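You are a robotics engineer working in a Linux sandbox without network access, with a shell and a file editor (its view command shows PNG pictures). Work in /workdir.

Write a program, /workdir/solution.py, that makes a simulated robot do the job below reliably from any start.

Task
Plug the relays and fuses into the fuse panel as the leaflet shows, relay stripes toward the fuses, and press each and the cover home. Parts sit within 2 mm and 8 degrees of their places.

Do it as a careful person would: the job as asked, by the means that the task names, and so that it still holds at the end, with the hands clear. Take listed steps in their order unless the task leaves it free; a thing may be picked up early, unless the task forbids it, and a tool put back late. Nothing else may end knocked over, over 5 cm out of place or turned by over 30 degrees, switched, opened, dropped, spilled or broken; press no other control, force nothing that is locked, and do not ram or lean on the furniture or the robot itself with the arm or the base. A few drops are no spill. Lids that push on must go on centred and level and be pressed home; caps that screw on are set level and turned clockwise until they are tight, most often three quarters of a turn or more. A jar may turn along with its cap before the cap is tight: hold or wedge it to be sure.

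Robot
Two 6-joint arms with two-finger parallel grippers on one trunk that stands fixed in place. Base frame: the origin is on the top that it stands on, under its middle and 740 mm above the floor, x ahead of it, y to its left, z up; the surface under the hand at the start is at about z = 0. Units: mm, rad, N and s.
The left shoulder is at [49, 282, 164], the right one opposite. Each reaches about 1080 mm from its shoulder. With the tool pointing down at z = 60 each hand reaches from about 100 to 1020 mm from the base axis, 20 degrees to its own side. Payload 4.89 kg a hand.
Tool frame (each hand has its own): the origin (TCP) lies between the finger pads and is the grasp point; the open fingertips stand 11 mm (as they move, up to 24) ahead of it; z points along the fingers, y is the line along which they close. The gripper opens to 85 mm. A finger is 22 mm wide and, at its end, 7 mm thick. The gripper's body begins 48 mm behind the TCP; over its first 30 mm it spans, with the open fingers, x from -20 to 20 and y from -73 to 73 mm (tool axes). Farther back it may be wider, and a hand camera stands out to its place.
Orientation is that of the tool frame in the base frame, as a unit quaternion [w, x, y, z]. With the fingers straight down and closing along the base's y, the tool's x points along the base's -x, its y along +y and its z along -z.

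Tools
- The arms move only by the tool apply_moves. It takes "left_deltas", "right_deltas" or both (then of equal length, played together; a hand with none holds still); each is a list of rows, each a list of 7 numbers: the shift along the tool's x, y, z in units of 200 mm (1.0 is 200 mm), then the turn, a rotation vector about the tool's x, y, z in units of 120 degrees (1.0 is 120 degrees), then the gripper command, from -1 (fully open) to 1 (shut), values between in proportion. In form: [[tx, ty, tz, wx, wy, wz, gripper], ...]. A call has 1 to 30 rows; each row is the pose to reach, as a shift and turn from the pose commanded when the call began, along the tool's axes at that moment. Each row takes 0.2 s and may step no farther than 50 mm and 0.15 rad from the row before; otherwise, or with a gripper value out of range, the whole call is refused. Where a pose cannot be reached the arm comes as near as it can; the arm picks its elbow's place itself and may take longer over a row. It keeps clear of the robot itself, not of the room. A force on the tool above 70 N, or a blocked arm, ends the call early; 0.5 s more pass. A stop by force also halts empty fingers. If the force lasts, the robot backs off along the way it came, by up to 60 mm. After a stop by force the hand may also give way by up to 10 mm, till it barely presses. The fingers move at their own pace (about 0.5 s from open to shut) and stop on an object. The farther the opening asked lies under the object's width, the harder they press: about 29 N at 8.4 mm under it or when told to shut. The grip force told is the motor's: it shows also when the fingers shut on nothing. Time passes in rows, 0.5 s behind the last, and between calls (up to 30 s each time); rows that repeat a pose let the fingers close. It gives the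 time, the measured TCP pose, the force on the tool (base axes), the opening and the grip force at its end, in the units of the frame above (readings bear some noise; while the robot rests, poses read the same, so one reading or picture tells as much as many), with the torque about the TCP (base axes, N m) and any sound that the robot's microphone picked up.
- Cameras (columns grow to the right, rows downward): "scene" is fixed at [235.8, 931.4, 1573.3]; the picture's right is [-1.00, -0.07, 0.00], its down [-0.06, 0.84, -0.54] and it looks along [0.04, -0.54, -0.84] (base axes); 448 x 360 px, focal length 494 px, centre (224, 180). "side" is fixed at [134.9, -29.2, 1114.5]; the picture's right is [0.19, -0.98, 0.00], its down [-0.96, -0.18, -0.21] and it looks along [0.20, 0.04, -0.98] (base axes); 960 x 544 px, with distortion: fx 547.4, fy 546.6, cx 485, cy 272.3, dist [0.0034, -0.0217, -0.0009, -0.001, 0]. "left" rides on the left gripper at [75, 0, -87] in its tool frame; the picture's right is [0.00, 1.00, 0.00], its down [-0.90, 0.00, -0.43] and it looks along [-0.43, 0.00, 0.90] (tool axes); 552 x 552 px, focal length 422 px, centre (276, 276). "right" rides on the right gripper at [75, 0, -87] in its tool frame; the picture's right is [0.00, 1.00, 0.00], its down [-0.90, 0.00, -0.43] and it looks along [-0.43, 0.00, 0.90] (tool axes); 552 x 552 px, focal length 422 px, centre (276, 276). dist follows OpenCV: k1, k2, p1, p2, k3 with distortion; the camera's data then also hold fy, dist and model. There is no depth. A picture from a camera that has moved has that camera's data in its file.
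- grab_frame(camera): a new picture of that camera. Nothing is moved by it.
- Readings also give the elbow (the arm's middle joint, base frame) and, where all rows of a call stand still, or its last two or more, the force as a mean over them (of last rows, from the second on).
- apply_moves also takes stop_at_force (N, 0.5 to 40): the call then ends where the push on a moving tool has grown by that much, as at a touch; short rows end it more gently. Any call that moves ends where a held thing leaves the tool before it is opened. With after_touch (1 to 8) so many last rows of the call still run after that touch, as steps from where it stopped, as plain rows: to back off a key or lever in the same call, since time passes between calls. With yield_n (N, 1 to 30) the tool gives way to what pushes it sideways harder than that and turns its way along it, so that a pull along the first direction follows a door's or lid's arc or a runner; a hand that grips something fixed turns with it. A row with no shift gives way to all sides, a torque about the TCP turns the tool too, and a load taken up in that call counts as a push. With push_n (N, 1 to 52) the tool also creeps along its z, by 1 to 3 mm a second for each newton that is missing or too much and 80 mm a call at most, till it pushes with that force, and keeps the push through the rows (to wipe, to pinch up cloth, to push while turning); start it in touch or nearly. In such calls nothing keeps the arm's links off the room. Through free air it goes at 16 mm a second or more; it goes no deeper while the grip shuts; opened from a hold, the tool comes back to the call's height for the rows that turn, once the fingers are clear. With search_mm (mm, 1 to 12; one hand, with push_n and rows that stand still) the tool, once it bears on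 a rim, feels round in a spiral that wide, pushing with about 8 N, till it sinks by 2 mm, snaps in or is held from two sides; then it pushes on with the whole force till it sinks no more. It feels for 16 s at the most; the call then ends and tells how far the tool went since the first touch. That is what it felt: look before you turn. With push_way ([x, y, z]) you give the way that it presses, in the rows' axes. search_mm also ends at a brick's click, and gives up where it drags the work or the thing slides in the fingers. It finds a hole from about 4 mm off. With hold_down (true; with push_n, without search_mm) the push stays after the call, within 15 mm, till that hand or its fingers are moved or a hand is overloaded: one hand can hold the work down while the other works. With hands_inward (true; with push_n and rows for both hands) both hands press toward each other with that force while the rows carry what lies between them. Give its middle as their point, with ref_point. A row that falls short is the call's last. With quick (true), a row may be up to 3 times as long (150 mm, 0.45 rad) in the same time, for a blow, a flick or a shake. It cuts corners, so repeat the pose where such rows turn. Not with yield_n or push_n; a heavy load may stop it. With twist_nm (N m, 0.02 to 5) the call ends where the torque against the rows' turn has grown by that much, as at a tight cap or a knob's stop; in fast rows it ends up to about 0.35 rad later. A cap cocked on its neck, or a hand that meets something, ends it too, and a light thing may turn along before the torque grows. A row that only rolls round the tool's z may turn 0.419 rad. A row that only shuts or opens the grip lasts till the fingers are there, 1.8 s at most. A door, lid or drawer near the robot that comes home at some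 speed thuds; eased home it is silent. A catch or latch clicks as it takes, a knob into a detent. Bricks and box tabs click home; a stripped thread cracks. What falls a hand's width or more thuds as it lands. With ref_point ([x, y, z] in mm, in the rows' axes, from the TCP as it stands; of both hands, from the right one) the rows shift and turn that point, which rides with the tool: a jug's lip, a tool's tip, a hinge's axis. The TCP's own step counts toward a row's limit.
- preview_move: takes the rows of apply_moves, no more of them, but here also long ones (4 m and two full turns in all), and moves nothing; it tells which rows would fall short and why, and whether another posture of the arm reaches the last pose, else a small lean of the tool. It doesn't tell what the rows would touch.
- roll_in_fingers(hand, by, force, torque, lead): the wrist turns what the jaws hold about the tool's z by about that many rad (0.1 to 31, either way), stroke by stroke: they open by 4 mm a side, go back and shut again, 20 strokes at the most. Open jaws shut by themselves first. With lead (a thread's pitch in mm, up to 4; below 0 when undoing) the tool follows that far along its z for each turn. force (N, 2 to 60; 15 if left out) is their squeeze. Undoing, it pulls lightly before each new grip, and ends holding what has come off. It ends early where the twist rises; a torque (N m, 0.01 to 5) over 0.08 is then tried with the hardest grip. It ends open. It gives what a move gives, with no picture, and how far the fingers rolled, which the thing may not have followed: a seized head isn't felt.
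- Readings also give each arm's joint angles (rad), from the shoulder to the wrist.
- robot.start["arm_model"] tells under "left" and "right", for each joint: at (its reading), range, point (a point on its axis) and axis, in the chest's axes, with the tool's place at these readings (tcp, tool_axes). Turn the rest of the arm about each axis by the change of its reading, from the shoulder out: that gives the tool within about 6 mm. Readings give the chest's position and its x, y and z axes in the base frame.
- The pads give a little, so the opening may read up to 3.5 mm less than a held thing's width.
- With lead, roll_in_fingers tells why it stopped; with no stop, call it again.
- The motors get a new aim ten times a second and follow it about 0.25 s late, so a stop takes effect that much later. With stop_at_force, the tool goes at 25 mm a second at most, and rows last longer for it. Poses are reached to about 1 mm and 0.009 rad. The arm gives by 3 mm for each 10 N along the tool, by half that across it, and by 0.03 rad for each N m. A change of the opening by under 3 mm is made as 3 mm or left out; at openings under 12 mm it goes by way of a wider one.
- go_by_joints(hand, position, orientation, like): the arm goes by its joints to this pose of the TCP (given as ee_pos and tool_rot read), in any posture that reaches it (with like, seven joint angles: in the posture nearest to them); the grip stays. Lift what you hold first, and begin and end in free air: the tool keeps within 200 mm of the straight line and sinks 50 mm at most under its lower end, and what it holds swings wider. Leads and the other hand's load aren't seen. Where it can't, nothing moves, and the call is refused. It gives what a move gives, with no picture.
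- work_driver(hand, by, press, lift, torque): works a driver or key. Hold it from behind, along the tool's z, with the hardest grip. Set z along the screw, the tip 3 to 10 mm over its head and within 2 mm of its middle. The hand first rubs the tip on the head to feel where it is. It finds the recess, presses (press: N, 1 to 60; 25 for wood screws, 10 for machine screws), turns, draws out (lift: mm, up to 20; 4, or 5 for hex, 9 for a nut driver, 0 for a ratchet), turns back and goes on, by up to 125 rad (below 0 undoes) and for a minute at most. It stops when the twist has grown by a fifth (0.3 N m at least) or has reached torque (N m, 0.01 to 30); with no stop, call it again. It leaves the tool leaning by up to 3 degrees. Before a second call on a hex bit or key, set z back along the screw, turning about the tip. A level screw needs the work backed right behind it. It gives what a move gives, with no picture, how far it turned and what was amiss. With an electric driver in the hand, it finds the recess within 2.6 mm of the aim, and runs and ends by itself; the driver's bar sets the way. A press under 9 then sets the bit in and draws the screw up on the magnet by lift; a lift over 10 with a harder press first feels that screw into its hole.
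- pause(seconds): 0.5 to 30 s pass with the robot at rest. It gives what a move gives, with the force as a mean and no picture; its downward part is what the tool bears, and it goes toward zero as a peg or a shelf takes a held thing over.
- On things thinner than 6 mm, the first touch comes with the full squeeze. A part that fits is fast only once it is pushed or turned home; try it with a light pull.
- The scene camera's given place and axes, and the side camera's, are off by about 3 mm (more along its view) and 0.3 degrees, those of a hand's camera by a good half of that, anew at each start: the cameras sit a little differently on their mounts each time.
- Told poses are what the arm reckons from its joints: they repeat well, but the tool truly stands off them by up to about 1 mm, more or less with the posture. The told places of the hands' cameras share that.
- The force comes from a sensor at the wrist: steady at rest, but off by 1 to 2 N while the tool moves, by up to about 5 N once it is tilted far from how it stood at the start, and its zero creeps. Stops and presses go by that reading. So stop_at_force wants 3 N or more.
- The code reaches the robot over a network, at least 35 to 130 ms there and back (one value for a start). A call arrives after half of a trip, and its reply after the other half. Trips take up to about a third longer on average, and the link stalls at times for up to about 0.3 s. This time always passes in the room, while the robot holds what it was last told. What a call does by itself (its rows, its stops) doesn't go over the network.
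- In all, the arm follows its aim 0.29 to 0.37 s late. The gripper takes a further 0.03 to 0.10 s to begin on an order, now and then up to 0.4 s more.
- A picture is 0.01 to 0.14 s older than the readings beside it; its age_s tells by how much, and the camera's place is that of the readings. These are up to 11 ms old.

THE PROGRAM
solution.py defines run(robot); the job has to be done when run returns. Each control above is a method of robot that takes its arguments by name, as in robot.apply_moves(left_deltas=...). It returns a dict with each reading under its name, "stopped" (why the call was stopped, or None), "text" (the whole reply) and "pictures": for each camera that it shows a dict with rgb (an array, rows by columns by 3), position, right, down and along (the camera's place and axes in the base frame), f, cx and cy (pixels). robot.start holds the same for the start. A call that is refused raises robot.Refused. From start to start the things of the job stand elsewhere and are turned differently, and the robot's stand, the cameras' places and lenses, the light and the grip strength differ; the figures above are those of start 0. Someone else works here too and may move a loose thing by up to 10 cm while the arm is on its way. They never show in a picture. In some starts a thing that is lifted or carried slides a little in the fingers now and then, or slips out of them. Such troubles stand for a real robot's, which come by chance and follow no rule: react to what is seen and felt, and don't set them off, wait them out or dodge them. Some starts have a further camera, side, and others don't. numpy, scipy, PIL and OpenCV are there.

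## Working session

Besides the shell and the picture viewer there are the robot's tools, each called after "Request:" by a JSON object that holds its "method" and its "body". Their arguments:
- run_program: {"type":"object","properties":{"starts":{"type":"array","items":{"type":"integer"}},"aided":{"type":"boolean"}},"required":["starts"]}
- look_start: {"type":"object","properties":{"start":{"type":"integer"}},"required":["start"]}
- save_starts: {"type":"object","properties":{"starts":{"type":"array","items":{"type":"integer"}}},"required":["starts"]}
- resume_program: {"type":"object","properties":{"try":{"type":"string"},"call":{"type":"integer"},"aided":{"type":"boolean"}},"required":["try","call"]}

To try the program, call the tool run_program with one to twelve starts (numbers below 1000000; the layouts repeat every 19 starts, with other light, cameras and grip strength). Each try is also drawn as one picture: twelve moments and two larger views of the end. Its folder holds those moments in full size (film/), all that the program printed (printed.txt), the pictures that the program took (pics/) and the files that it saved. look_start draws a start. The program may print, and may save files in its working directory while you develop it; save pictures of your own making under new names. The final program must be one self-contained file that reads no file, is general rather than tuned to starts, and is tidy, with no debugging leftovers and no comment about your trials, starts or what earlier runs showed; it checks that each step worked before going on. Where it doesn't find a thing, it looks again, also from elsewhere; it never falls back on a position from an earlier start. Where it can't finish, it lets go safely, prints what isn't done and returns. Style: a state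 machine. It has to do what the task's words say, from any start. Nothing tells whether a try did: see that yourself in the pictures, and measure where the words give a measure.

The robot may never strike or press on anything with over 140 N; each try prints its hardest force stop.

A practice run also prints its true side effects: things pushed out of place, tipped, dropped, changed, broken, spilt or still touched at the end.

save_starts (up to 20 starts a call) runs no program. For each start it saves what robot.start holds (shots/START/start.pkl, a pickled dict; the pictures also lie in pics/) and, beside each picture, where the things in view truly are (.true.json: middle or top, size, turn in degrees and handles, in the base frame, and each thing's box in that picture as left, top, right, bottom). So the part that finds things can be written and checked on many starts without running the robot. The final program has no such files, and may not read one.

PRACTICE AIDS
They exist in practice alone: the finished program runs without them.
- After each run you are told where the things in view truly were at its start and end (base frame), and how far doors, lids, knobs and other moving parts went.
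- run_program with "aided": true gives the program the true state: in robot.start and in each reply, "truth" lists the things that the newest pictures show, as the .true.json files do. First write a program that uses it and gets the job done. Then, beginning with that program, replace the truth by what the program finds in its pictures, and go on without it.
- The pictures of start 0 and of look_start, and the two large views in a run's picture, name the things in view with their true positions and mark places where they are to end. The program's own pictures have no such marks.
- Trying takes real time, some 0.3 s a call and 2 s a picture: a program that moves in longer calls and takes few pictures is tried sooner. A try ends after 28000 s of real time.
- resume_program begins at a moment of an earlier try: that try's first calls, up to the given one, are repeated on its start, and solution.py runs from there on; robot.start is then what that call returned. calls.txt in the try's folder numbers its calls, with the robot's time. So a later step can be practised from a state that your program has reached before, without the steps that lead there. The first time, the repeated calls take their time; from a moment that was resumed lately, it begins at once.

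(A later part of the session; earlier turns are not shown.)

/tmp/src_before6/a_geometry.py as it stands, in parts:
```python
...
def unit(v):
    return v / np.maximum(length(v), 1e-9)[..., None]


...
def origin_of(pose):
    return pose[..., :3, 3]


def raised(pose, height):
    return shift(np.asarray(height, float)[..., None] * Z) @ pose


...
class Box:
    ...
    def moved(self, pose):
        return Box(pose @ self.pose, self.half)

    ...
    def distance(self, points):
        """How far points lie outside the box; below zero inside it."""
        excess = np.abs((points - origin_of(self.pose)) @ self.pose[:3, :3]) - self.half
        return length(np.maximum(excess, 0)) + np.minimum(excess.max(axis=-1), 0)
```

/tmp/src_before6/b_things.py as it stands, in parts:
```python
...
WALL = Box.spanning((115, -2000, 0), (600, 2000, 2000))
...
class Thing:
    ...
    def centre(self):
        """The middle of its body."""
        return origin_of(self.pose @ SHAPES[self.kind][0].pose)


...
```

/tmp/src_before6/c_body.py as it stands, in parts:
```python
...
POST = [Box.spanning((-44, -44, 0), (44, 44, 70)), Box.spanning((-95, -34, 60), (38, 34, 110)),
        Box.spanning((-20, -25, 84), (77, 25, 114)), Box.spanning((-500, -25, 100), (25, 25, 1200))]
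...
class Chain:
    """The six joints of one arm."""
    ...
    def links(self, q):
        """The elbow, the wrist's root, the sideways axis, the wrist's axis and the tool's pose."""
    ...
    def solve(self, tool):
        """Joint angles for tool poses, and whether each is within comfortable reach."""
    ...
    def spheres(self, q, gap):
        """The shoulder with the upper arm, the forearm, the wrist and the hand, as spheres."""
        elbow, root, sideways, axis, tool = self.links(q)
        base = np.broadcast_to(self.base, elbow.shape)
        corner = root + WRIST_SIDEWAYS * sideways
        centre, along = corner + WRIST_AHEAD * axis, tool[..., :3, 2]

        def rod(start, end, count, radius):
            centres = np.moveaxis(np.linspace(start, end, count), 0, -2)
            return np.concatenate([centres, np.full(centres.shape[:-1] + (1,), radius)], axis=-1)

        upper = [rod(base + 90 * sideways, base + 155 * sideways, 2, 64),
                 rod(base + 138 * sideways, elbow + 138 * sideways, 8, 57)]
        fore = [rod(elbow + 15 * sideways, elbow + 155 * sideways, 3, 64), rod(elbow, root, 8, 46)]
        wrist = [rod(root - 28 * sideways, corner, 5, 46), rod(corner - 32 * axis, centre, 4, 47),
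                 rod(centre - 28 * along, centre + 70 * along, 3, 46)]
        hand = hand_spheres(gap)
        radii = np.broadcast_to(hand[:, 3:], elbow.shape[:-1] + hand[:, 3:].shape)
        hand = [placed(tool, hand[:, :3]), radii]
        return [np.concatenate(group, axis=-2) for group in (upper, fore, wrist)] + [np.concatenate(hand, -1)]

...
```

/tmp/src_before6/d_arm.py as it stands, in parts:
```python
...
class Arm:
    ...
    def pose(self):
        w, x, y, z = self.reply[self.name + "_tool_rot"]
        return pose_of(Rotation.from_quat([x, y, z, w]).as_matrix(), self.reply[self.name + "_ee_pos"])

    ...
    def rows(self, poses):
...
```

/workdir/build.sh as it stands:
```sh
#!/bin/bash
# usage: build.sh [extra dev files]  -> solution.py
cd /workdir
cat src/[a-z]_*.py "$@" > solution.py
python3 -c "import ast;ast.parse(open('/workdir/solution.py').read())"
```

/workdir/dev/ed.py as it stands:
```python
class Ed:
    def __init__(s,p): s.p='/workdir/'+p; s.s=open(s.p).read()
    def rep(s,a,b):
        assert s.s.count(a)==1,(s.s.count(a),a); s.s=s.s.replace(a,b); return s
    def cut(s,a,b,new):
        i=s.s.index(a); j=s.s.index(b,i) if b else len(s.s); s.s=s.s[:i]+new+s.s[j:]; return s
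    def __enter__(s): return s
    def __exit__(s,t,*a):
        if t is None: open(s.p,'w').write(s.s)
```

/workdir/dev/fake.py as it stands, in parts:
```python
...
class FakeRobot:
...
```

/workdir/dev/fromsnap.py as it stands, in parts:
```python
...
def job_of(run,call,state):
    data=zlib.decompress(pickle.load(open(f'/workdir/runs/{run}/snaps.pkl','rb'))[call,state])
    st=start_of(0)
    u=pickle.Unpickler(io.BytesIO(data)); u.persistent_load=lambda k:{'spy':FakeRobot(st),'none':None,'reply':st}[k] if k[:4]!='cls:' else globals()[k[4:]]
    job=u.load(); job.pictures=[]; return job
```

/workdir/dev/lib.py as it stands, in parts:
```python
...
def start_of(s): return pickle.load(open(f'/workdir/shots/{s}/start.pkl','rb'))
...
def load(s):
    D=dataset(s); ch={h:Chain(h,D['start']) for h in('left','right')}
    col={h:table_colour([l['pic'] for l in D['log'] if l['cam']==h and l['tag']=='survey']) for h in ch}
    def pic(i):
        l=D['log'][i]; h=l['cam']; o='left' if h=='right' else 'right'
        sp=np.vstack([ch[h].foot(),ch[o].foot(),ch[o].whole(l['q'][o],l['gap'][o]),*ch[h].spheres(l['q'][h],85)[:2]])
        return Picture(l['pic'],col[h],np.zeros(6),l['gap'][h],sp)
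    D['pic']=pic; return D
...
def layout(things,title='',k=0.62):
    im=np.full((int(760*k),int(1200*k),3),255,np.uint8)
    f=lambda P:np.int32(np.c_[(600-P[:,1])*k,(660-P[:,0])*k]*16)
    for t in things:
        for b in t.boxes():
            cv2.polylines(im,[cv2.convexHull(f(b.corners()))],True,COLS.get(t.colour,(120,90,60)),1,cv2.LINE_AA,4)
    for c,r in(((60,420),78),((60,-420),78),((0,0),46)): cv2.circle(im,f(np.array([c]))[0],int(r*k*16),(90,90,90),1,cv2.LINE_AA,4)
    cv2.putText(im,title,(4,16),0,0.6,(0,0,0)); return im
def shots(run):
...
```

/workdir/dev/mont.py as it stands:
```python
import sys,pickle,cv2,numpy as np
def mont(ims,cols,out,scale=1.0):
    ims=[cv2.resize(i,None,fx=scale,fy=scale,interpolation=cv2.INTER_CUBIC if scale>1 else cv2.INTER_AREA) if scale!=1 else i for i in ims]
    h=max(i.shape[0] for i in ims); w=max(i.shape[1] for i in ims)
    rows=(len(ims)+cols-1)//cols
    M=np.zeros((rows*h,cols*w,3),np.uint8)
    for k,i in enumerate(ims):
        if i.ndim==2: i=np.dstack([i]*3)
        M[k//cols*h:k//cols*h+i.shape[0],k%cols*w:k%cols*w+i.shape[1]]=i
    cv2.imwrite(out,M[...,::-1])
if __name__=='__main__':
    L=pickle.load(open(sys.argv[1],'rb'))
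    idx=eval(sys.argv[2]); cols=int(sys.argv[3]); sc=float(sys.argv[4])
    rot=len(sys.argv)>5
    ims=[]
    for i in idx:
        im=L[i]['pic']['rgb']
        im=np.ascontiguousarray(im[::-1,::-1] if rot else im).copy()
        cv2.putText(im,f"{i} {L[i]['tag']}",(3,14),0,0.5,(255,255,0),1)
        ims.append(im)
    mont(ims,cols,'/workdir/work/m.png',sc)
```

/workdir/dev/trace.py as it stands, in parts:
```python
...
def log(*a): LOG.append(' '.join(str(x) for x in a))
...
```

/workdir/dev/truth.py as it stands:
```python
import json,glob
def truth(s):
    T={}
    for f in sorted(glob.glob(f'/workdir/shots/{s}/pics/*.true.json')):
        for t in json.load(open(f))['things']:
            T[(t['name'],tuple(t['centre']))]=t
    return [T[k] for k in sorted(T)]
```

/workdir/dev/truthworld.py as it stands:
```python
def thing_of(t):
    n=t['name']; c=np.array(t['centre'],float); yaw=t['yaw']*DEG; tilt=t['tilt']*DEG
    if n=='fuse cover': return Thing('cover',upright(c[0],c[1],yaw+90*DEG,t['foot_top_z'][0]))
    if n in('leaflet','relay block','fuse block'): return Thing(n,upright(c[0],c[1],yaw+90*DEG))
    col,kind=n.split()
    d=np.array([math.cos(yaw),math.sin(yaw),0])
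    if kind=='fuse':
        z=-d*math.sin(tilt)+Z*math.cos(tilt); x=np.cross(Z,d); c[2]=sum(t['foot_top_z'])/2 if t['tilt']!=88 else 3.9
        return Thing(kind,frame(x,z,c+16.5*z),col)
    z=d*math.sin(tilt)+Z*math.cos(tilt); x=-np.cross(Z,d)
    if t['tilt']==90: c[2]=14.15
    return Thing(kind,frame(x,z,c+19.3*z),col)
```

```bash
cd /workdir && grep -n -B22 -A14 "#348 l" runs/024_start213/log.txt | cut -c1-260 | sed 's/  */ /g'; grep -h -E "blocked|force stop" runs/0{18,19,21,22,24}_start*/log.txt | cut -c1-200 | sed 's/  */ /g'
```

```text
103-PRESS 3 #305 t663 r562
104- refit pic 56 [-1.2 0.8 0. ] 1.9deg ev 0.73
105- #310 l [ 304.1 -155.5 77.5] F [0.4 0.4 1. ] gap 0.0 28 stop heard: snap
106-LOCATE 4 ('relay', 'white') #311 t672 r567
107- examine pic 57 [209.3 104.6 14. ] z [-3. 10. 0.] ev 0.75 False
108- examine pic 58 [209.5 104.7 14. ] z [-3. 10. 0.] ev 0.73 True
109-PLAN 4 #317 t680 r576
110- move right fetch lean 15 open 44.0 merit 1.25 to [ 96.9 -168. 14. ]
111-APPROACH 4 #317 t680 r604
112- refit pic 59 [ 0.7 -0.8 0. ] 0.7deg ev 0.67
113-PICK 4 #323 t707 r611
114-CARRY 4 #327 t714 r614
115-SET_DOWN 4 #329 t719 r616
116- #331 r [ 92.1 -176.7 26.9] F [-0.5 1.1 1.6] gap 28.5 4 stop 
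117-LOCATE 4 ('relay', 'white') #333 t726 r619
118- examine pic 60 [ 90.3 -178.8 14. ] z [5. 9. 0.] ev 0.73 False
119- examine pic 61 [ 89.6 -179.9 14. ] z [5. 9. 0.] ev 0.68 True
120-PLAN 4 #341 t740 r629
121- move left plug lean 60 open 44.0 merit 2.29 to [ 302.8 -107.7 53.6]
122-APPROACH 4 #341 t740 r630
123- refit pic 62 [-0.4 -0.9 0. ] 2.1deg ev 0.79
124-PICK 4 #346 t754 r636
125: #348 l [ 96.3 -167.7 40. ] F [1.4 0.7 0.7] gap 43.5 6 stopped in row 9 (left hand): the arm was blocked (forearm on something outside); the commanded pose is now the measured one 
126-LOCATE 4 ('relay', 'white') #349 t760 r637
127- examine pic 63 [ 89.5 -178.8 14. ] z [5. 9. 0.] ev 0.76 False
128- examine pic 64 [ 89.2 -179.2 14. ] z [5. 9. 0.] ev 0.71 True
129-PLAN 4 #358 t781 r659
130- move right plug lean 65 open 44.0 merit 2.06 to [ 303.4 -108.2 53.6]
131-APPROACH 4 #358 t781 r661
132- refit pic 65 [1.2 0.1 0. ] 0.3deg ev 0.73
133-PICK 4 #365 t800 r669
134-CARRY 4 #370 t806 r673
135-PLUG_IN 4 #373 t812 r677
136- #375 r [ 304.4 -116.7 62.1] F [ 0.1 0.2 -1.4] gap 28.0 8 stop off [1. 0.4 5.8]
137- #376 r [ 304.4 -116.7 62. ] F [-0.3 0. -0.6] gap 28.0 8 stop off [1. 0.4 5.8]
138- #377 r [ 304.4 -116.6 61.4] F [ 0.1 0.1 -0.6] gap 28.0 13 stop off [1. 0.5 5.2]
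139-PRESS 4 #379 t823 r682
 #224 r [404.2 122.8 69.5] F [ 0.5 -0.8 -3.8] gap 27.9 8 stopped in row 11 (right hand): the arm was blocked (forearm on something outside); the commanded pose is now the measured one off [-0.4 
 #108 r [403.9 121.3 69.5] F [-1. -1. 2.9] gap 28.0 8 stopped in row 7 (right hand): the arm was blocked (forearm on something outside); the commanded pose is now the measured one off [ 0.6 -
 #120 r [403.8 122.4 56.1] F [-1.4 -1.9 2.7] gap 28.0 13 stopped in row 7 (right hand): the arm was blocked (forearm on something outside); the commanded pose is now the measured one off [ 0.4 
 #123 r [402.8 121.6 69.8] F [-0.4 -1. 2.7] gap 28.0 8 stopped in row 9 (right hand): the arm was blocked (forearm on something outside); the commanded pose is now the measured one off [-0.6 -
 #129 r [405. 121.4 69.7] F [-0.8 -0.6 2. ] gap 28.0 8 stopped in row 11 (right hand): the arm was blocked (forearm on something outside); the commanded pose is now the measured one off [ 1.6 
 #156 r [404.3 121.5 69.4] F [-0.6 -1. 2.8] gap 28.0 8 stopped in row 9 (right hand): the arm was blocked (forearm on something outside); the commanded pose is now the measured one off [ 0.9 -
 #158 r [404.8 126.4 71.2] F [-1.4 -1. 2.8] gap 28.0 8 stopped in row 8 (right hand): the arm was blocked (forearm on something outside); the commanded pose is now the measured one off [ 1.4 
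 #123 r [403.2 122.9 69.6] F [-1.5 1.4 0.2] gap 28.0 8 stopped in row 9 (right hand): the arm was blocked (forearm on something outside); the commanded pose is now the measured one off [-0.3 -
 #348 l [ 96.3 -167.7 40. ] F [1.4 0.7 0.7] gap 43.5 6 stopped in row 9 (left hand): the arm was blocked (forearm on something outside); the commanded pose is now the measured one 
```

```bash
cd /workdir && grep -l "blocked" runs/0{18,19,21,22,24}_start*/log.txt; cat dev/fromsnap.py; cat dev/lib.py; cat > work/t1.py <<'E'
exec(open('/workdir/dev/fromsnap.py').read())
job=job_of('024_start213',346,'PICK')
m=job.move; tool=job.part.pose@m.grasp; ch=m.arm.chain
print(origin_of(tool))
for h in (40,20,14,0):
    t=raised(tool,h); q=ch.solve(t)[0]; up,fore,wr,hand=ch.spheres(q,44)
    print(h,q.round(2))
    print(' fore',fore[:,:3].round().tolist())
    for nm,boxes in (('post',POST),('keep',job.rig.keep_out),('things',[b for t in job.others for b in t.boxes()])):
        print('  ',nm,[round(float((b.distance(fore[:,:3])-fore[:,3]).min())) for b in boxes][:8])
E
OMP_NUM_THREADS=1 python work/t1.py
```

```text
runs/019_start10/log.txt
runs/019_start18/log.txt
runs/019_start9/log.txt
runs/024_start213/log.txt
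exec(open('/workdir/dev/fake.py').read())
import io,zlib
def job_of(run,call,state):
    data=zlib.decompress(pickle.load(open(f'/workdir/runs/{run}/snaps.pkl','rb'))[call,state])
    st=start_of(0)
    u=pickle.Unpickler(io.BytesIO(data)); u.persistent_load=lambda k:{'spy':FakeRobot(st),'none':None,'reply':st}[k] if k[:4]!='cls:' else globals()[k[4:]]
    job=u.load(); job.pictures=[]; return job
import glob,sys,pickle,json,time
for _f in sorted(glob.glob('/workdir/src/[a-z]_*.py')): exec(compile(open(_f).read(),_f,'exec'))
sys.path.insert(0,'/workdir/dev')
from truth import truth
from mont import mont
np.set_printoptions(precision=2,suppress=True,linewidth=200)
def start_of(s): return pickle.load(open(f'/workdir/shots/{s}/start.pkl','rb'))
exec(open('/workdir/dev/truthworld.py').read())
def dataset(s):
    f=sorted(glob.glob(f'/workdir/runs/*_start{s}/data.pkl'))[-1]
    D=pickle.load(open(f,'rb'))
    for l in D['log']: l['pic']['rgb']=cv2.imdecode(l['pic'].pop('png'),1)
    D['truth']=[t for t in D['truth'] if t['name'].split()[-1] in('fuse','relay','cover','block','leaflet')]
    return D
def scatter(sets,xr,yr,size=560):
    im=np.full((size,size,3),255,np.uint8)
    f=lambda x,y:(int((x-xr[0])/(xr[1]-xr[0])*size),int((yr[1]-y)/(yr[1]-yr[0])*size))
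    st=0.1 if xr[1]-xr[0]<1.3 else 0.5
    for v in np.arange(-5,5,st):
        cv2.line(im,f(v,yr[0]),f(v,yr[1]),(225,)*3); cv2.line(im,f(xr[0],v),f(xr[1],v),(225,)*3)
        cv2.putText(im,'%.1f'%v,(f(v,0)[0],size-4),0,0.4,(0,0,0)); cv2.putText(im,'%.1f'%v,(2,f(0,v)[1]),0,0.4,(0,0,0))
    for c,P in sets:
        for x,y in P: cv2.circle(im,f(x,y),1,c,-1)
    return im
def load(s):
    D=dataset(s); ch={h:Chain(h,D['start']) for h in('left','right')}
    col={h:table_colour([l['pic'] for l in D['log'] if l['cam']==h and l['tag']=='survey']) for h in ch}
    def pic(i):
        l=D['log'][i]; h=l['cam']; o='left' if h=='right' else 'right'
        sp=np.vstack([ch[h].foot(),ch[o].foot(),ch[o].whole(l['q'][o],l['gap'][o]),*ch[h].spheres(l['q'][h],85)[:2]])
        return Picture(l['pic'],col[h],np.zeros(6),l['gap'][h],sp)
    D['pic']=pic; return D
def draw(im,p,boxes,c=(0,255,0),k=1,off=(0,0)):
    for b in boxes:
        uv,d=p.project(b.corners()); uv=((uv-off)*k-0.5)*16
        for i,j in itertools.combinations(range(8),2):
            if np.abs(CORNERS[i]-CORNERS[j]).sum()==2 and min(d[i],d[j])>5: cv2.line(im,np.int32(uv[i]),np.int32(uv[j]),c,1,cv2.LINE_AA,4)
    return im
COLS=dict(black=(0,0,0),blue=(40,80,220),white=(150,150,170),yellow=(200,190,0),green=(0,170,0),orange=(255,130,0),red=(220,0,0))
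def layout(things,title='',k=0.62):
    im=np.full((int(760*k),int(1200*k),3),255,np.uint8)
    f=lambda P:np.int32(np.c_[(600-P[:,1])*k,(660-P[:,0])*k]*16)
    for t in things:
        for b in t.boxes():
            cv2.polylines(im,[cv2.convexHull(f(b.corners()))],True,COLS.get(t.colour,(120,90,60)),1,cv2.LINE_AA,4)
    for c,r in(((60,420),78),((60,-420),78),((0,0),46)): cv2.circle(im,f(np.array([c]))[0],int(r*k*16),(90,90,90),1,cv2.LINE_AA,4)
    cv2.putText(im,title,(4,16),0,0.6,(0,0,0)); return im
def shots(run):
    S=pickle.load(open(f'/workdir/runs/{run}/shots.pkl','rb'))
    cols={s['cam']:s['colour'] for s in S if s['colour'] is not None}
    def pic(i,hide=True):
        s=S[i]; p=dict(s['pic']); p['rgb']=cv2.imdecode(p['jpg'],1)
        P=Picture(p,cols[s['cam']],s['err'],s['gap'],s['spheres'])
        if hide: P.hide([Thing(*t) for t in s['things']])
        return P
    return S,pic
[  96.37 -167.37   23.73]
40 [0.92 0.61 2.33 3.56 0.66 2.3 ]
 fore [[195.0, 215.0, 511.0], [140.0, 173.0, 511.0], [84.0, 131.0, 511.0], [207.0, 224.0, 511.0], [214.0, 215.0, 456.0], [221.0, 206.0, 401.0], [228.0, 197.0, 347.0], [235.0, 188.0, 292.0], [241.0, 179.0, 237.0], [248.0, 170.0, 182.0], [255.0, 161.0, 127.0]]
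   post [202, 206, 179, 57]
   keep [408, 837, 854, 395, 410]
   things [94, 95, 128, 295, 98, 228, 226, 385]
20 [0.92 0.68 2.32 3.61 0.66 2.3 ]
 fore [[208.0, 198.0, 495.0], [153.0, 156.0, 495.0], [97.0, 114.0, 495.0], [220.0, 207.0, 495.0], [225.0, 201.0, 440.0], [230.0, 194.0, 384.0], [235.0, 188.0, 329.0], [240.0, 181.0, 273.0], [245.0, 175.0, 218.0], [250.0, 168.0, 162.0], [255.0, 161.0, 107.0]]
   post [198, 206, 178, 50]
   keep [408, 836, 854, 394, 414]
   things [81, 79, 117, 290, 86, 220, 218, 380]
14 [0.92 0.7  2.31 3.63 0.66 2.3 ]
 fore [[212.0, 193.0, 490.0], [156.0, 151.0, 490.0], [100.0, 109.0, 490.0], [224.0, 202.0, 490.0], [229.0, 196.0, 434.0], [233.0, 191.0, 379.0], [237.0, 185.0, 323.0], [242.0, 179.0, 268.0], [246.0, 173.0, 212.0], [250.0, 167.0, 157.0], [255.0, 161.0, 101.0]]
   post [197, 206, 178, 49]
   keep [408, 836, 849, 393, 416]
   things [77, 75, 114, 289, 83, 217, 215, 379]
0 [0.92 0.74 2.31 3.67 0.66 2.3 ]
 fore [[221.0, 182.0, 477.0], [165.0, 140.0, 477.0], [109.0, 98.0, 477.0], [233.0, 191.0, 477.0], [236.0, 187.0, 422.0], [239.0, 182.0, 366.0], [242.0, 178.0, 310.0], [245.0, 174.0, 254.0], [248.0, 170.0, 199.0], [252.0, 166.0, 143.0], [255.0, 161.0, 87.0]]
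   post [196, 206, 178, 47]
   keep [408, 836, 834, 393, 419]
   things [69, 65, 108, 286, 76, 212, 210, 377]
```

```bash
cd /workdir && cat > work/t1.py <<'E'
exec(open('/workdir/dev/fromsnap.py').read())
job=job_of('024_start213',346,'PICK')
m=job.move; tool=job.part.pose@m.grasp; ch=m.arm.chain
t=raised(tool,16); q=ch.solve(t)[0]; S=ch.spheres(q,44)
print([x.round() for x in ch.links(q)[:2]], t[:3,2])
for nm,sp in zip(('up','fore','wrist','hand'),S):
    print(nm,'lowest',(sp[:,2]-sp[:,3]).min().round(),sorted([(round(float(min((b.distance(sp[:,:3])-sp[:,3]).min() for b in th.boxes()))),th.name,th.centre.round().tolist()) for th in job.others])[:3], 'post',[round(float((b.distance(sp[:,:3])-sp[:,3]).min())) for b in POST])
print(S[2].round())
im=layout(job.rig.things); k=0.62
for sp in S:
    for x,y,z,r in sp: cv2.circle(im,(int((600-y)*k),int((660-x)*k)),int(r*k),(255,0,0) if z-r<80 else (200,200,255),1)
cv2.imwrite('work/m.png',im[...,::-1])
E
OMP_NUM_THREADS=1 python work/t1.py; ls runs/024_start213/film; grep -n "^34[5-9] " runs/024_start213/calls.txt; grep -h "blocked" runs/019_start{10,18,9}/log.txt | cut -c1-60
```

```text
[array([223., 204., 492.]), array([255., 161., 103.])] [-0.42 -0.76 -0.5 ]
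up lowest 100.0 [(204, 'relay block', [268.0, 226.0, 11.0]), (319, 'panel', [266.0, -60.0, 13.0]), (358, 'black relay', [302.0, 36.0, 40.0])] post [234, 226, 231, 73]
fore lowest 57.0 [(36, 'relay block', [268.0, 226.0, 11.0]), (76, 'panel', [266.0, -60.0, 13.0]), (80, 'black relay', [302.0, 36.0, 40.0])] post [198, 206, 178, 49]
wrist lowest 37.0 [(36, 'relay block', [268.0, 226.0, 11.0]), (45, 'panel', [266.0, -60.0, 13.0]), (74, 'black relay', [302.0, 36.0, 40.0])] post [60, 70, 44, 86]
hand lowest 32.0 [(35, 'panel', [266.0, -60.0, 13.0]), (98, 'blue relay', [303.0, -156.0, 40.0]), (99, 'green fuse', [179.0, -280.0, 4.0])] post [37, 49, 46, 68]
[[277. 178. 103.  46.]
 [245. 154. 103.  46.]
 [213. 130. 103.  46.]
 [181. 105. 103.  46.]
 [148.  81. 103.  46.]
 [133. 102.  84.  47.]
 [154.  73. 110.  47.]
 [176.  45. 135.  47.]
 [197.  16. 161.  47.]
 [209.  38. 175.  46.]
 [189.   0. 150.  46.]
 [168. -37. 126.  46.]]
00_0s.png
01_57s.png
02_131s.png
03_222s.png
04_341s.png
05_470s.png
06_773s.png
07_1008s.png
08_1242s.png
09_1535s.png
10_1794s.png
11_2164s.png
345:345 752.5 s grab_frame
346:346 754.4 s apply_moves
347:347 755.5 s apply_moves
348:348 758.6 s apply_moves
349:349 759.9 s apply_moves
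      #224 r [404.2 122.8  69.5] F [ 0.5 -0.8 -3.8] gap 27.9
      #108 r [403.9 121.3  69.5] F [-1.  -1.   2.9] gap 28.0
      #120 r [403.8 122.4  56.1] F [-1.4 -1.9  2.7] gap 28.0
      #123 r [402.8 121.6  69.8] F [-0.4 -1.   2.7] gap 28.0
      #129 r [405.  121.4  69.7] F [-0.8 -0.6  2. ] gap 28.0
      #156 r [404.3 121.5  69.4] F [-0.6 -1.   2.8] gap 28.0
      #158 r [404.8 126.4  71.2] F [-1.4 -1.   2.8] gap 28.0
      #123 r [403.2 122.9  69.6] F [-1.5  1.4  0.2] gap 28.0
```

View /workdir/work/m.png

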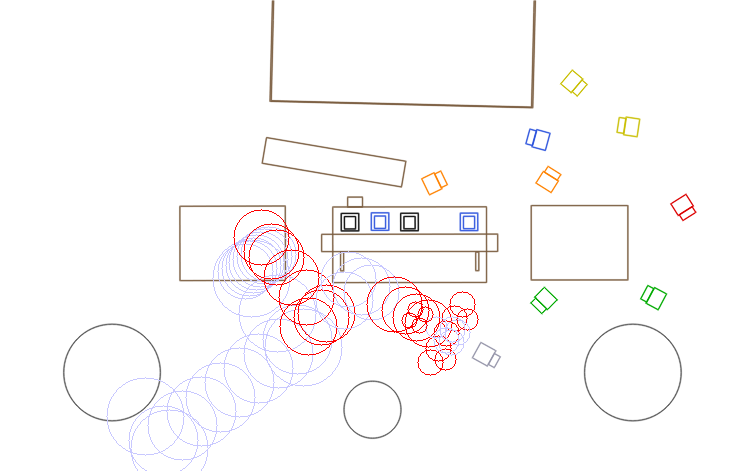

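```bash
cd /workdir && python -c "
import cv2
a=cv2.imread('runs/024_start213/film/06_773s.png'); print(a.shape)
b=cv2.imread('runs/024_start213/film/00_0s.png')
import numpy as np
cv2.imwrite('work/m.png',np.hstack([a,b]))"; grep -n -i "blocked" -A3 runs/024_start213/printed.txt | head
```

```text
(400, 640, 3)
```

View /workdir/work/m.png

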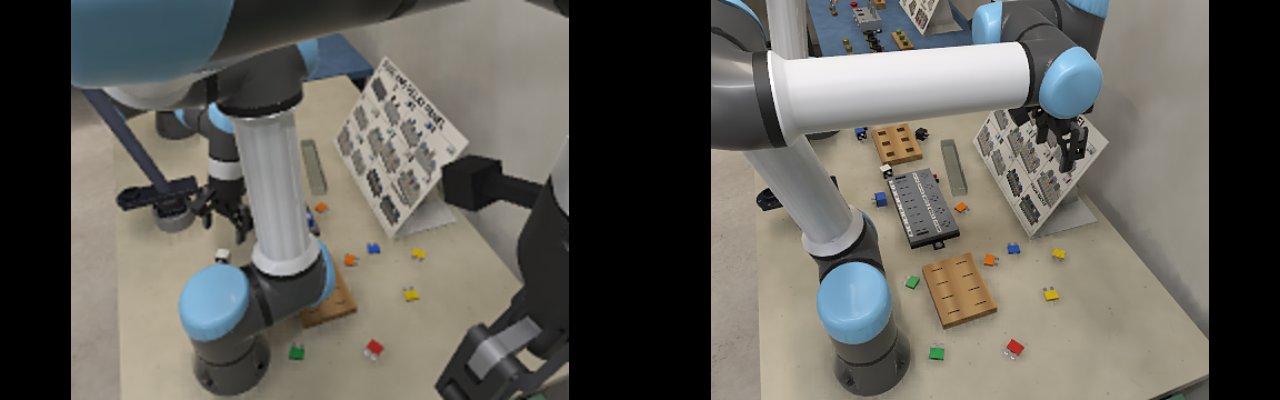

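```bash
cd /workdir && cat > work/t2.py <<'E'
exec(open('/workdir/dev/lib.py').read())
ims=[]
for s,c in ((0,'scene'),(4,'scene'),(0,'side')):
    st=start_of(s); p=st['pictures'].get(c)
    R=np.array([p['right'],p['down'],p['along']]).T
    pr=lambda P:(lambda L:np.c_[p['cx']+p['f']*L[:,0]/L[:,2],p['cy']+p['f']*L[:,1]/L[:,2]])((np.array(P,float)-p['position'])@R)
    uv=pr([[0,0,300]])[0]; k=3 if c=='scene' else 1.5; W=int(480/k)
    im=cv2.resize(cv2.getRectSubPix(p['rgb'],(W,W),tuple(map(float,uv))),None,fx=k,fy=k,interpolation=cv2.INTER_CUBIC)
    for z in range(0,700,100):
        q=(pr([[0,0,z]])[0]-uv+W/2)*k; cv2.circle(im,np.int32(q),2,(255,0,0),-1)
    q=(pr([[100,109,490]])[0]-uv+W/2)*k; cv2.circle(im,np.int32(q),3,(0,255,0),-1)
    ims.append(im[:480,:480])
cv2.imwrite('work/m.png',np.hstack(ims)[...,::-1])
E
python work/t2.py
```

```text
(no output)
```

View /workdir/work/m.png

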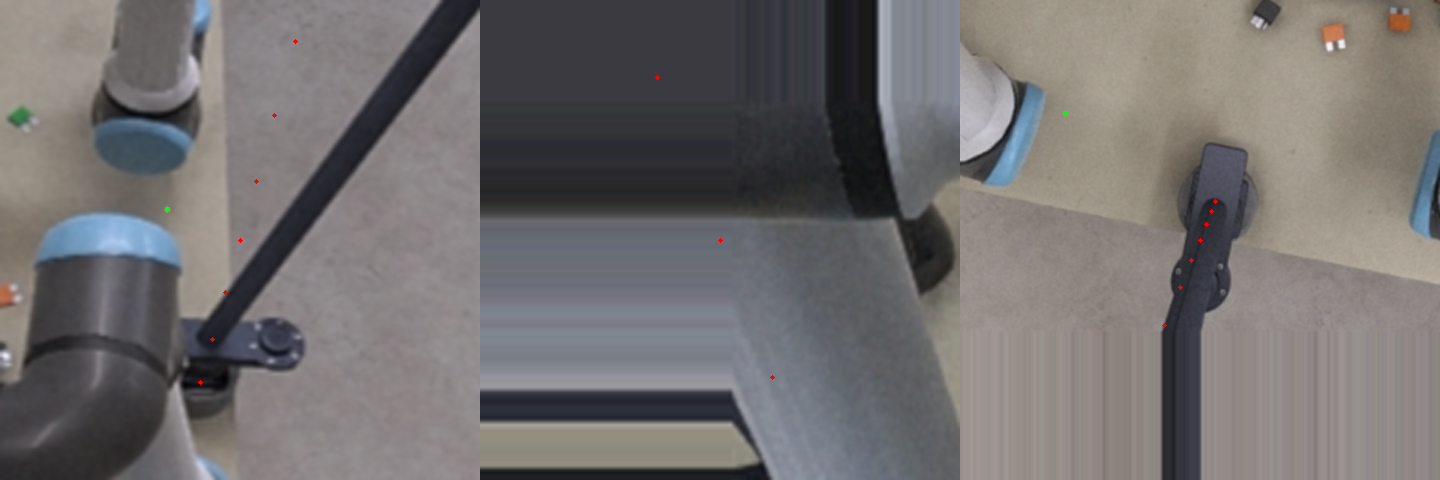

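```bash
cd /workdir && cat > work/t1.py <<'E'
exec(open('/workdir/dev/lib.py').read())
st=start_of(0)
for run,call in (('019_start10',224),('019_start18',108),('019_start9',123)):
    L=[l for l in open(f'runs/{run}/log.txt') if 'blocked' in l]; call=int(L[0].split()[0][1:])
    S=pickle.load(open(f'runs/{run}/shots.pkl','rb')); s=[s for s in S if s['call']<call][-1]
    ch=Chain(s['cam'],st); t=raised(s['goal']@s['grasp'],10); q=ch.solve(t)[0]; SP=ch.spheres(q,30)
    print(run,call,s['state'],origin_of(t).round(),t[:3,2],q,[x.round() for x in ch.links(q)[:2]])
    th=[Thing(*x) for x in s['things']]; lf=[x for x in th if x.kind=='leaflet'][0]
    for nm,sp in zip(('up','fore','wrist','hand'),SP):
        print('  ',nm,'lowest',(sp[:,2]-sp[:,3]).min().round(),sorted([(round(float(min((b.distance(sp[:,:3])-sp[:,3]).min() for b in x.boxes()))),x.name) for x in th])[:2], 'post',[round(float((b.distance(sp[:,:3])-sp[:,3]).min())) for b in POST],'wall',round((WALL.moved(lf.pose).distance(sp[:,:3])-sp[:,3]).min()))
E
OMP_NUM_THREADS=1 python work/t1.py
```

```text
019_start10 224 CARRY [405. 122.  59.] [-0.    0.91 -0.43] [0.47 0.75 2.16 3.67 0.63 2.44] [array([ 320., -290.,  474.]), array([ 400., -249.,   93.])]
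   up lowest 100.0 [(233, 'green fuse'), (261, 'fuse block')] post [192, 189, 197, 175] wall 497
   fore lowest 47.0 [(26, 'fuse block'), (81, 'yellow fuse')] post [365, 370, 343, 194] wall 366
   wrist lowest 23.0 [(6, 'fuse block'), (20, 'orange fuse')] post [245, 254, 222, 271] wall 354
   hand lowest 42.0 [(16, 'panel'), (49, 'cover')] post [286, 292, 255, 306] wall 327
019_start18 108 CARRY [403. 123.  58.] [-0.    0.91 -0.42] [0.47 0.76 2.16 3.68 0.63 2.45] [array([ 320., -288.,  473.]), array([ 400., -248.,   91.])]
   up lowest 100.0 [(174, 'yellow fuse'), (193, 'green fuse')] post [192, 190, 198, 174] wall 469
   fore lowest 45.0 [(24, 'fuse block'), (76, 'yellow fuse')] post [364, 369, 342, 194] wall 338
   wrist lowest 22.0 [(4, 'fuse block'), (24, 'panel')] post [244, 253, 221, 270] wall 325
   hand lowest 42.0 [(16, 'panel'), (33, 'cover')] post [285, 291, 253, 305] wall 305
019_start9 123 CARRY [403. 123.  58.] [-0.    0.91 -0.42] [0.47 0.76 2.15 3.68 0.63 2.45] [array([ 320., -288.,  473.]), array([ 400., -248.,   91.])]
   up lowest 100.0 [(180, 'cover'), (180, 'yellow fuse')] post [192, 190, 198, 174] wall 457
   fore lowest 45.0 [(24, 'fuse block'), (88, 'blue fuse')] post [364, 369, 342, 193] wall 324
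   wrist lowest 22.0 [(4, 'fuse block'), (23, 'panel')] post [244, 253, 221, 270] wall 311
   hand lowest 42.0 [(16, 'panel'), (77, 'green fuse')] post [285, 291, 254, 305] wall 297
```

```bash
cd /workdir && cat > work/t1.py <<'E'
exec(open('/workdir/dev/fromsnap.py').read())
st=start_of(0); rows=[]
for f in sorted(glob.glob('runs/02[1-4]_start*/snaps.pkl')+glob.glob('runs/01[89]_start*/snaps.pkl')):
    SN=pickle.load(open(f,'rb'))
    for (call,state),d in SN.items():
        if state not in('PICK','PLUG_IN','SET_DOWN','DRAG'): continue
        u=pickle.Unpickler(io.BytesIO(zlib.decompress(d))); u.persistent_load=lambda k:{'spy':FakeRobot(st),'none':None,'reply':st}[k] if k[:4]!='cls:' else globals()[k[4:]]
        job=u.load(); m=job.move; t=(job.part.pose if state in('PICK','DRAG') else raised(m.goal,5 if state=='PLUG_IN' else 0))@m.grasp
        q=m.arm.chain.solve(t)[0]; el,root,side,ax,_=m.arm.chain.links(q)
        ds=[(float(b.distance(root)),x.name) for x in job.others for b in x.boxes()]+[(root[2],'table')]
        sp=m.arm.chain.spheres(q,40)[2]
        dw=min([(float((b.distance(sp[:,:3])-sp[:,3]).min()),x.name) for x in job.others for b in x.boxes()]+[((sp[:,2]-sp[:,3]).min(),'table')])
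        rows.append((round(min(ds)[0]),min(ds)[1],f.split('/')[1],call,state,root.round().tolist(),unit(root-el).round(2).tolist(),round(dw[0]),dw[1]))
print(len(rows))
for r in sorted(rows)[:16]: print(*r)
print()
for r in sorted(rows,key=lambda r:r[-2])[:6]: print(*r)
E
OMP_NUM_THREADS=1 python work/t1.py
```

```text
1325
65 fuse block 019_start18 102 PLUG_IN [400.0, -248.0, 86.0] [0.19, 0.1, -0.98] -1 fuse block
65 fuse block 019_start9 121 PLUG_IN [400.0, -248.0, 86.0] [0.19, 0.1, -0.98] 0 fuse block
66 black relay 019_start13 956 PICK [413.0, 234.0, 119.0] [0.29, -0.15, -0.95] 2 orange fuse
66 black relay 019_start13 1057 PICK [414.0, 234.0, 120.0] [0.29, -0.15, -0.95] 3 orange fuse
66 relay block 024_start213 346 PICK [255.0, 161.0, 87.0] [0.06, -0.07, -1.0] 20 relay block
67 fuse block 019_start10 222 PLUG_IN [400.0, -249.0, 88.0] [0.2, 0.1, -0.98] 1 fuse block
68 black relay 019_start13 1037 SET_DOWN [413.0, 233.0, 121.0] [0.29, -0.15, -0.94] 5 orange fuse
69 relay block 018_start4 374 PICK [258.0, 162.0, 90.0] [0.06, -0.08, -0.99] 23 relay block
73 fuse block 019_start18 332 PLUG_IN [378.0, -297.0, 94.0] [0.14, 0.05, -0.99] 6 fuse block
75 leaflet 018_start5 299 SET_DOWN [551.0, 173.0, 226.0] [0.62, 0.74, -0.26] 9 leaflet
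75 leaflet 018_start5 360 SET_DOWN [551.0, 173.0, 224.0] [0.61, 0.74, -0.27] 9 leaflet
76 black relay 021_start204 186 PICK [355.0, 8.0, 130.0] [0.31, 0.45, -0.84] 31 black relay
80 blue relay 022_start209 256 PICK [432.0, -8.0, 132.0] [0.4, 0.45, -0.8] 33 black relay
83 panel 024_start211 127 PICK [238.0, -152.0, 107.0] [0.08, 0.12, -0.99] 28 panel
84 fuse block 018_start2 102 PLUG_IN [309.0, -349.0, 105.0] [-0.01, -0.0, -1.0] 27 fuse block
85 leaflet 022_start217 450 PICK [428.0, -129.0, 142.0] [0.43, -0.64, -0.64] 19 leaflet

65 fuse block 019_start18 102 PLUG_IN [400.0, -248.0, 86.0] [0.19, 0.1, -0.98] -1 fuse block
65 fuse block 019_start9 121 PLUG_IN [400.0, -248.0, 86.0] [0.19, 0.1, -0.98] 0 fuse block
67 fuse block 019_start10 222 PLUG_IN [400.0, -249.0, 88.0] [0.2, 0.1, -0.98] 1 fuse block
106 blue relay 018_start4 688 PICK [404.0, -137.0, 116.0] [0.39, -0.63, -0.68] 2 blue relay
66 black relay 019_start13 956 PICK [413.0, 234.0, 119.0] [0.29, -0.15, -0.95] 2 orange fuse
99 cover 018_start4 772 PICK [435.0, 14.0, 124.0] [0.4, -0.43, -0.81] 3 black relay
```

```bash
cd /workdir && grep -A6 "^PICK .* #374 " runs/018_start4/log.txt | cut -c1-200; grep -B3 "^PICK .* #374 " runs/018_start4/log.txt | cut -c1-200;  grep -A4 -E "^PICK .* #(956|1057) " runs/019_start13/log.txt | cut -c1-200; grep -A12 -E "^PLUG_IN .* #102 " runs/019_start18/log.txt | sed 's/stopped in row.*measured one/BLOCKED/' | cut -c1-200;  grep -A12 -E "^PLUG_IN .* #332 " runs/019_start18/log.txt | sed 's/stopped in row.*measured one/BLOCKED/' | cut -c1-200 | head -5
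```

```text
PICK 4  #374 t732 r377
CARRY 4  #379 t739 r380
PLUG_IN 4  #382 t744 r383
      #384 l [ 304.4 -117.3   60.6] F [-2.3 -0.2  0.5] gap 28.1 8 stop off [-0.1 -0.8  5.6]
      #385 l [ 304.4 -117.3   60.6] F [-2.7 -0.7  1.9] gap 28.1 8 stop off [-0.1 -0.8  5.6]
      #386 l [ 304.1 -117.2   59.7] F [-2.8  0.   2. ] gap 28.1 13 stop off [-0.4 -0.7  4.7]
PRESS 4  #388 t756 r387
    move left plug lean 60 open 44.0 merit 1.59 to [ 304.4 -107.1   53.6]
APPROACH 4  #369 t720 r373
    refit pic 75 [-0.1 -0.1  0. ] 0.3deg ev 0.65
PICK 4  #374 t732 r377
PICK 12  #956 t1825 r859
CARRY 12  #961 t1832 r862
PLUG_IN 12  #965 t1843 r867
      #967 l [340.6 122.1  64.8] F [ 2.6 -1.  -1.3] gap 29.2 8 stop off [ 1.2 -0.8 10.1]
      #970 l [339.7 121.6  63.9] F [ 1.8 -0.9 -0.7] gap 29.2 8 stop off [ 0.3 -1.3  9.3]
--
PICK 12  #1057 t1993 r926
CARRY 12  #1062 t2000 r929
PLUG_IN 12  #1065 t2006 r932
      #1067 l [339.9  78.2  62.6] F [-0.4 -1.   1.8] gap 29.2 8 stop off [ 0.5 -0.5  7.3]
      #1068 l [340.1  78.4  62.6] F [-0.6 -1.4  1.3] gap 29.2 8 stop off [ 0.7 -0.3  7.2]
PLUG_IN 0  #102 t198 r125
      #104 r [403.4 122.6  56. ] F [-1.9 -1.1  2.8] gap 28.0 8 stop off [-0.  -0.1  7.7]
      #105 r [403.5 122.5  56.5] F [-1.9 -0.5  2.5] gap 28.0 8 stop off [-0.  -0.2  8.3]
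      #108 r [403.9 121.3  69.5] F [-1.  -1.   2.9] gap 28.0 8 BLOCKED off [ 0.6 -1.4 21.3]
      #110 r [403.2 124.1  58.6] F [-0.8 -1.   2.8] gap 28.0 8 stop off [-0.1  1.4 10.4]
      #111 r [403.1 124.3  59.1] F [-0.6 -1.3  3. ] gap 28.0 8 stop off [-0.3  1.6 11. ]
      #114 r [401.8 122.9  58.8] F [ 0.  -1.2  5. ] gap 28.0 8 stop off [-1.5  0.3 10.5]
      #115 r [401.7 122.6  58.7] F [-0.4 -0.6  4.7] gap 28.0 8 stop off [-1.7 -0.1 10.5]
      #118 r [403.9 122.4  56. ] F [-1.6  1.3  2.9] gap 28.0 8 stop off [ 0.6 -0.3  7.7]
      #119 r [404.1 122.4  56.2] F [-1.5 -0.8  3.7] gap 28.0 8 stop off [ 0.8 -0.3  8. ]
      #120 r [403.8 122.4  56.1] F [-1.4 -1.9  2.7] gap 28.0 13 BLOCKED off [ 0.4 -0.3  7.9]
      #123 r [402.8 121.6  69.8] F [-0.4 -1.   2.7] gap 28.0 8 BLOCKED off [-0.6 -1.1 21.6]
      #125 r [401.4 123.7  58.6] F [-0.6 -0.9  2.7] gap 28.0 8 stop off [-2.   1.  10.4]
PLUG_IN 2  #332 t626 r364
      #334 r [403.7  74.4  54.4] F [-0.3 -1.   3.9] gap 28.0 8 stop off [ 0.3 -0.5  6.1]
      #335 r [403.8  74.5  54.3] F [-0.3 -0.7  4.5] gap 28.0 8 stop off [ 0.5 -0.4  6. ]
      #336 r [403.7  74.3  53.8] F [-1.2 -0.8  3.7] gap 28.0 13 stop off [ 0.3 -0.6  5.6]
PRESS 2  #338 t637 r368
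```

```bash
cd /workdir && python - <<'E'
exec(open('dev/ed.py').read())
with Ed('src/c_body.py') as e:
    e.rep("rod(elbow, root, 8, 46)]","\n                rod(elbow, root + 26 * unit(root - elbow), 8, 46)]")
    e.rep("3, 64), \n","3, 64),\n")
E
grep -n -A2 "fore = " src/c_body.py; for f in runs/0{18,19,21,22,24}_start*/log.txt; do echo -n "$(basename $(dirname $f)):c$(grep -c '^CARRY' $f)/d$(grep -c 'left the tool' $f)/s$(grep -c SLID $f) "; done; echo; grep -h -B1 "left the tool" runs/0{18,19,21,22,24}_start*/log.txt | grep -v "^--" | cut -c1-75 | sed 's/  */ /g' | paste - - | head -30
```

```text
116:        fore = [rod(elbow + 15 * sideways, elbow + 155 * sideways, 3, 64),
117-                rod(elbow, root + 26 * unit(root - elbow), 8, 46)]
118-        wrist = [rod(root - 28 * sideways, corner, 5, 46), rod(corner - 32 * axis, centre, 4, 47),
018_start2:c18/d0/s0 018_start3:c29/d2/s0 018_start4:c26/d0/s0 018_start5:c25/d0/s0 019_start10:c31/d3/s1 019_start13:c29/d4/s3 019_start18:c28/d0/s3 019_start6:c21/d0/s0 019_start7:c20/d0/s1 019_start9:c17/d0/s0 021_start201:c22/d0/s0 021_start202:c27/d0/s0 021_start204:c22/d0/s0 021_start205:c19/d0/s0 021_start206:c17/d1/s2 021_start207:c20/d0/s0 022_start208:c28/d2/s2 022_start209:c19/d0/s0 022_start210:c27/d3/s4 022_start214:c32/d4/s2 022_start216:c30/d1/s5 022_start217:c24/d0/s1 024_start206:c19/d0/s1 024_start211:c25/d0/s0 024_start212:c25/d0/s0 024_start213:c25/d0/s0 024_start215:c22/d0/s0 024_start217:c23/d0/s1 
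CARRY 12 #903 t1715 r851	 #905 r [ 433.5 -197.9 144.8] F [ 1.6 1. -0.7] gap 0.0 stopped in 
CARRY 12 #993 t1870 r937	 #995 r [ 424.4 -209.7 115.5] F [-2.4 -0.2 0.5] gap 0.0 stopped in 
CARRY 0 #99 t181 r118	 #102 r [404.5 121.4 108. ] F [ 0.4 -1. -3. ] gap 0.0 stopped in row
CARRY 2 #331 t576 r338	 #333 r [237. 139.8 90.6] F [ 0.3 0.5 -0.2] gap 0.0 stopped in row
CARRY 3 #465 t850 r456	 #467 l [205.8 162.4 92.1] F [-2.4 1.2 0. ] gap 0.0 stopped in row
CARRY 3 #197 t376 r205	 #199 l [404.9 45.4 139. ] F [-0.8 -1. 0.7] gap 0.0 stopped in row
CARRY 5 #362 t700 r381	 #365 l [474.7 90.7 112.3] F [-0.5 0.7 -0.4] gap 0.0 stopped in row
CARRY 6 #526 t1025 r526	 #528 r [ 448. -175.4 88.7] F [ 1.4 -0.6 0.4] gap 0.0 stopped in 
CARRY 7 #658 t1270 r624	 #661 l [307.7 186.4 97.2] F [ 0.8 0.7 -0.7] gap 0.0 stopped in row
PICK 10 #556 t1085 r624	 #561 r [ 227.4 -371.9 65.5] F [ 0.4 2.3 -3. ] gap 0.0 stopped in 
CARRY 12 #783 t1664 r1505	 #785 r [ 540.6 -327.5 111.4] F [0.2 0.4 1.3] gap 0.0 stopped in row
PICK 13 #978 t2054 r1678	 #982 r [498.3 106.7 64.5] F [-0.1 0.1 -0.1] gap 2.4 stopped in row
CARRY 2 #303 t757 r1098	 #305 l [472.3 319.2 93.8] F [-1. 0.2 -1.8] gap 0.0 stopped in row
CARRY 6 #637 t1485 r1469	 #639 l [469.6 -6.3 118.6] F [-2.2 3. -2.4] gap 0.0 stopped in row
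CARRY 8 #902 t2042 r1739	 #904 l [295. 21.8 101.1] F [-3.1 3.2 -2.5] gap 0.0 stopped in row
CARRY 2 #223 t487 r949	 #225 r [366.6 154.3 74.8] F [-0.6 -0.2 0. ] gap 0.0 stopped in row
CARRY 7 #623 t1425 r1546	 #626 r [206.8 -71.6 135.2] F [-0.2 1. -0.5] gap 0.0 stopped in row
CARRY 7 #705 t1588 r1635	 #707 l [257.6 -64.8 100.9] F [0.9 0.7 0.4] gap 0.0 stopped in row 7 
CARRY 8 #829 t1842 r1759	 #831 l [298.7 23.4 119.5] F [ 0.9 1.2 -1.8] gap 0.0 stopped in row
CARRY 7 #463 t998 r1223	 #465 l [269.4 24. 101.3] F [-0.4 -1. 0.8] gap 0.0 stopped in row
```

```bash
cd /workdir && ./build.sh dev/trace.py
```

```text
(no output)
```

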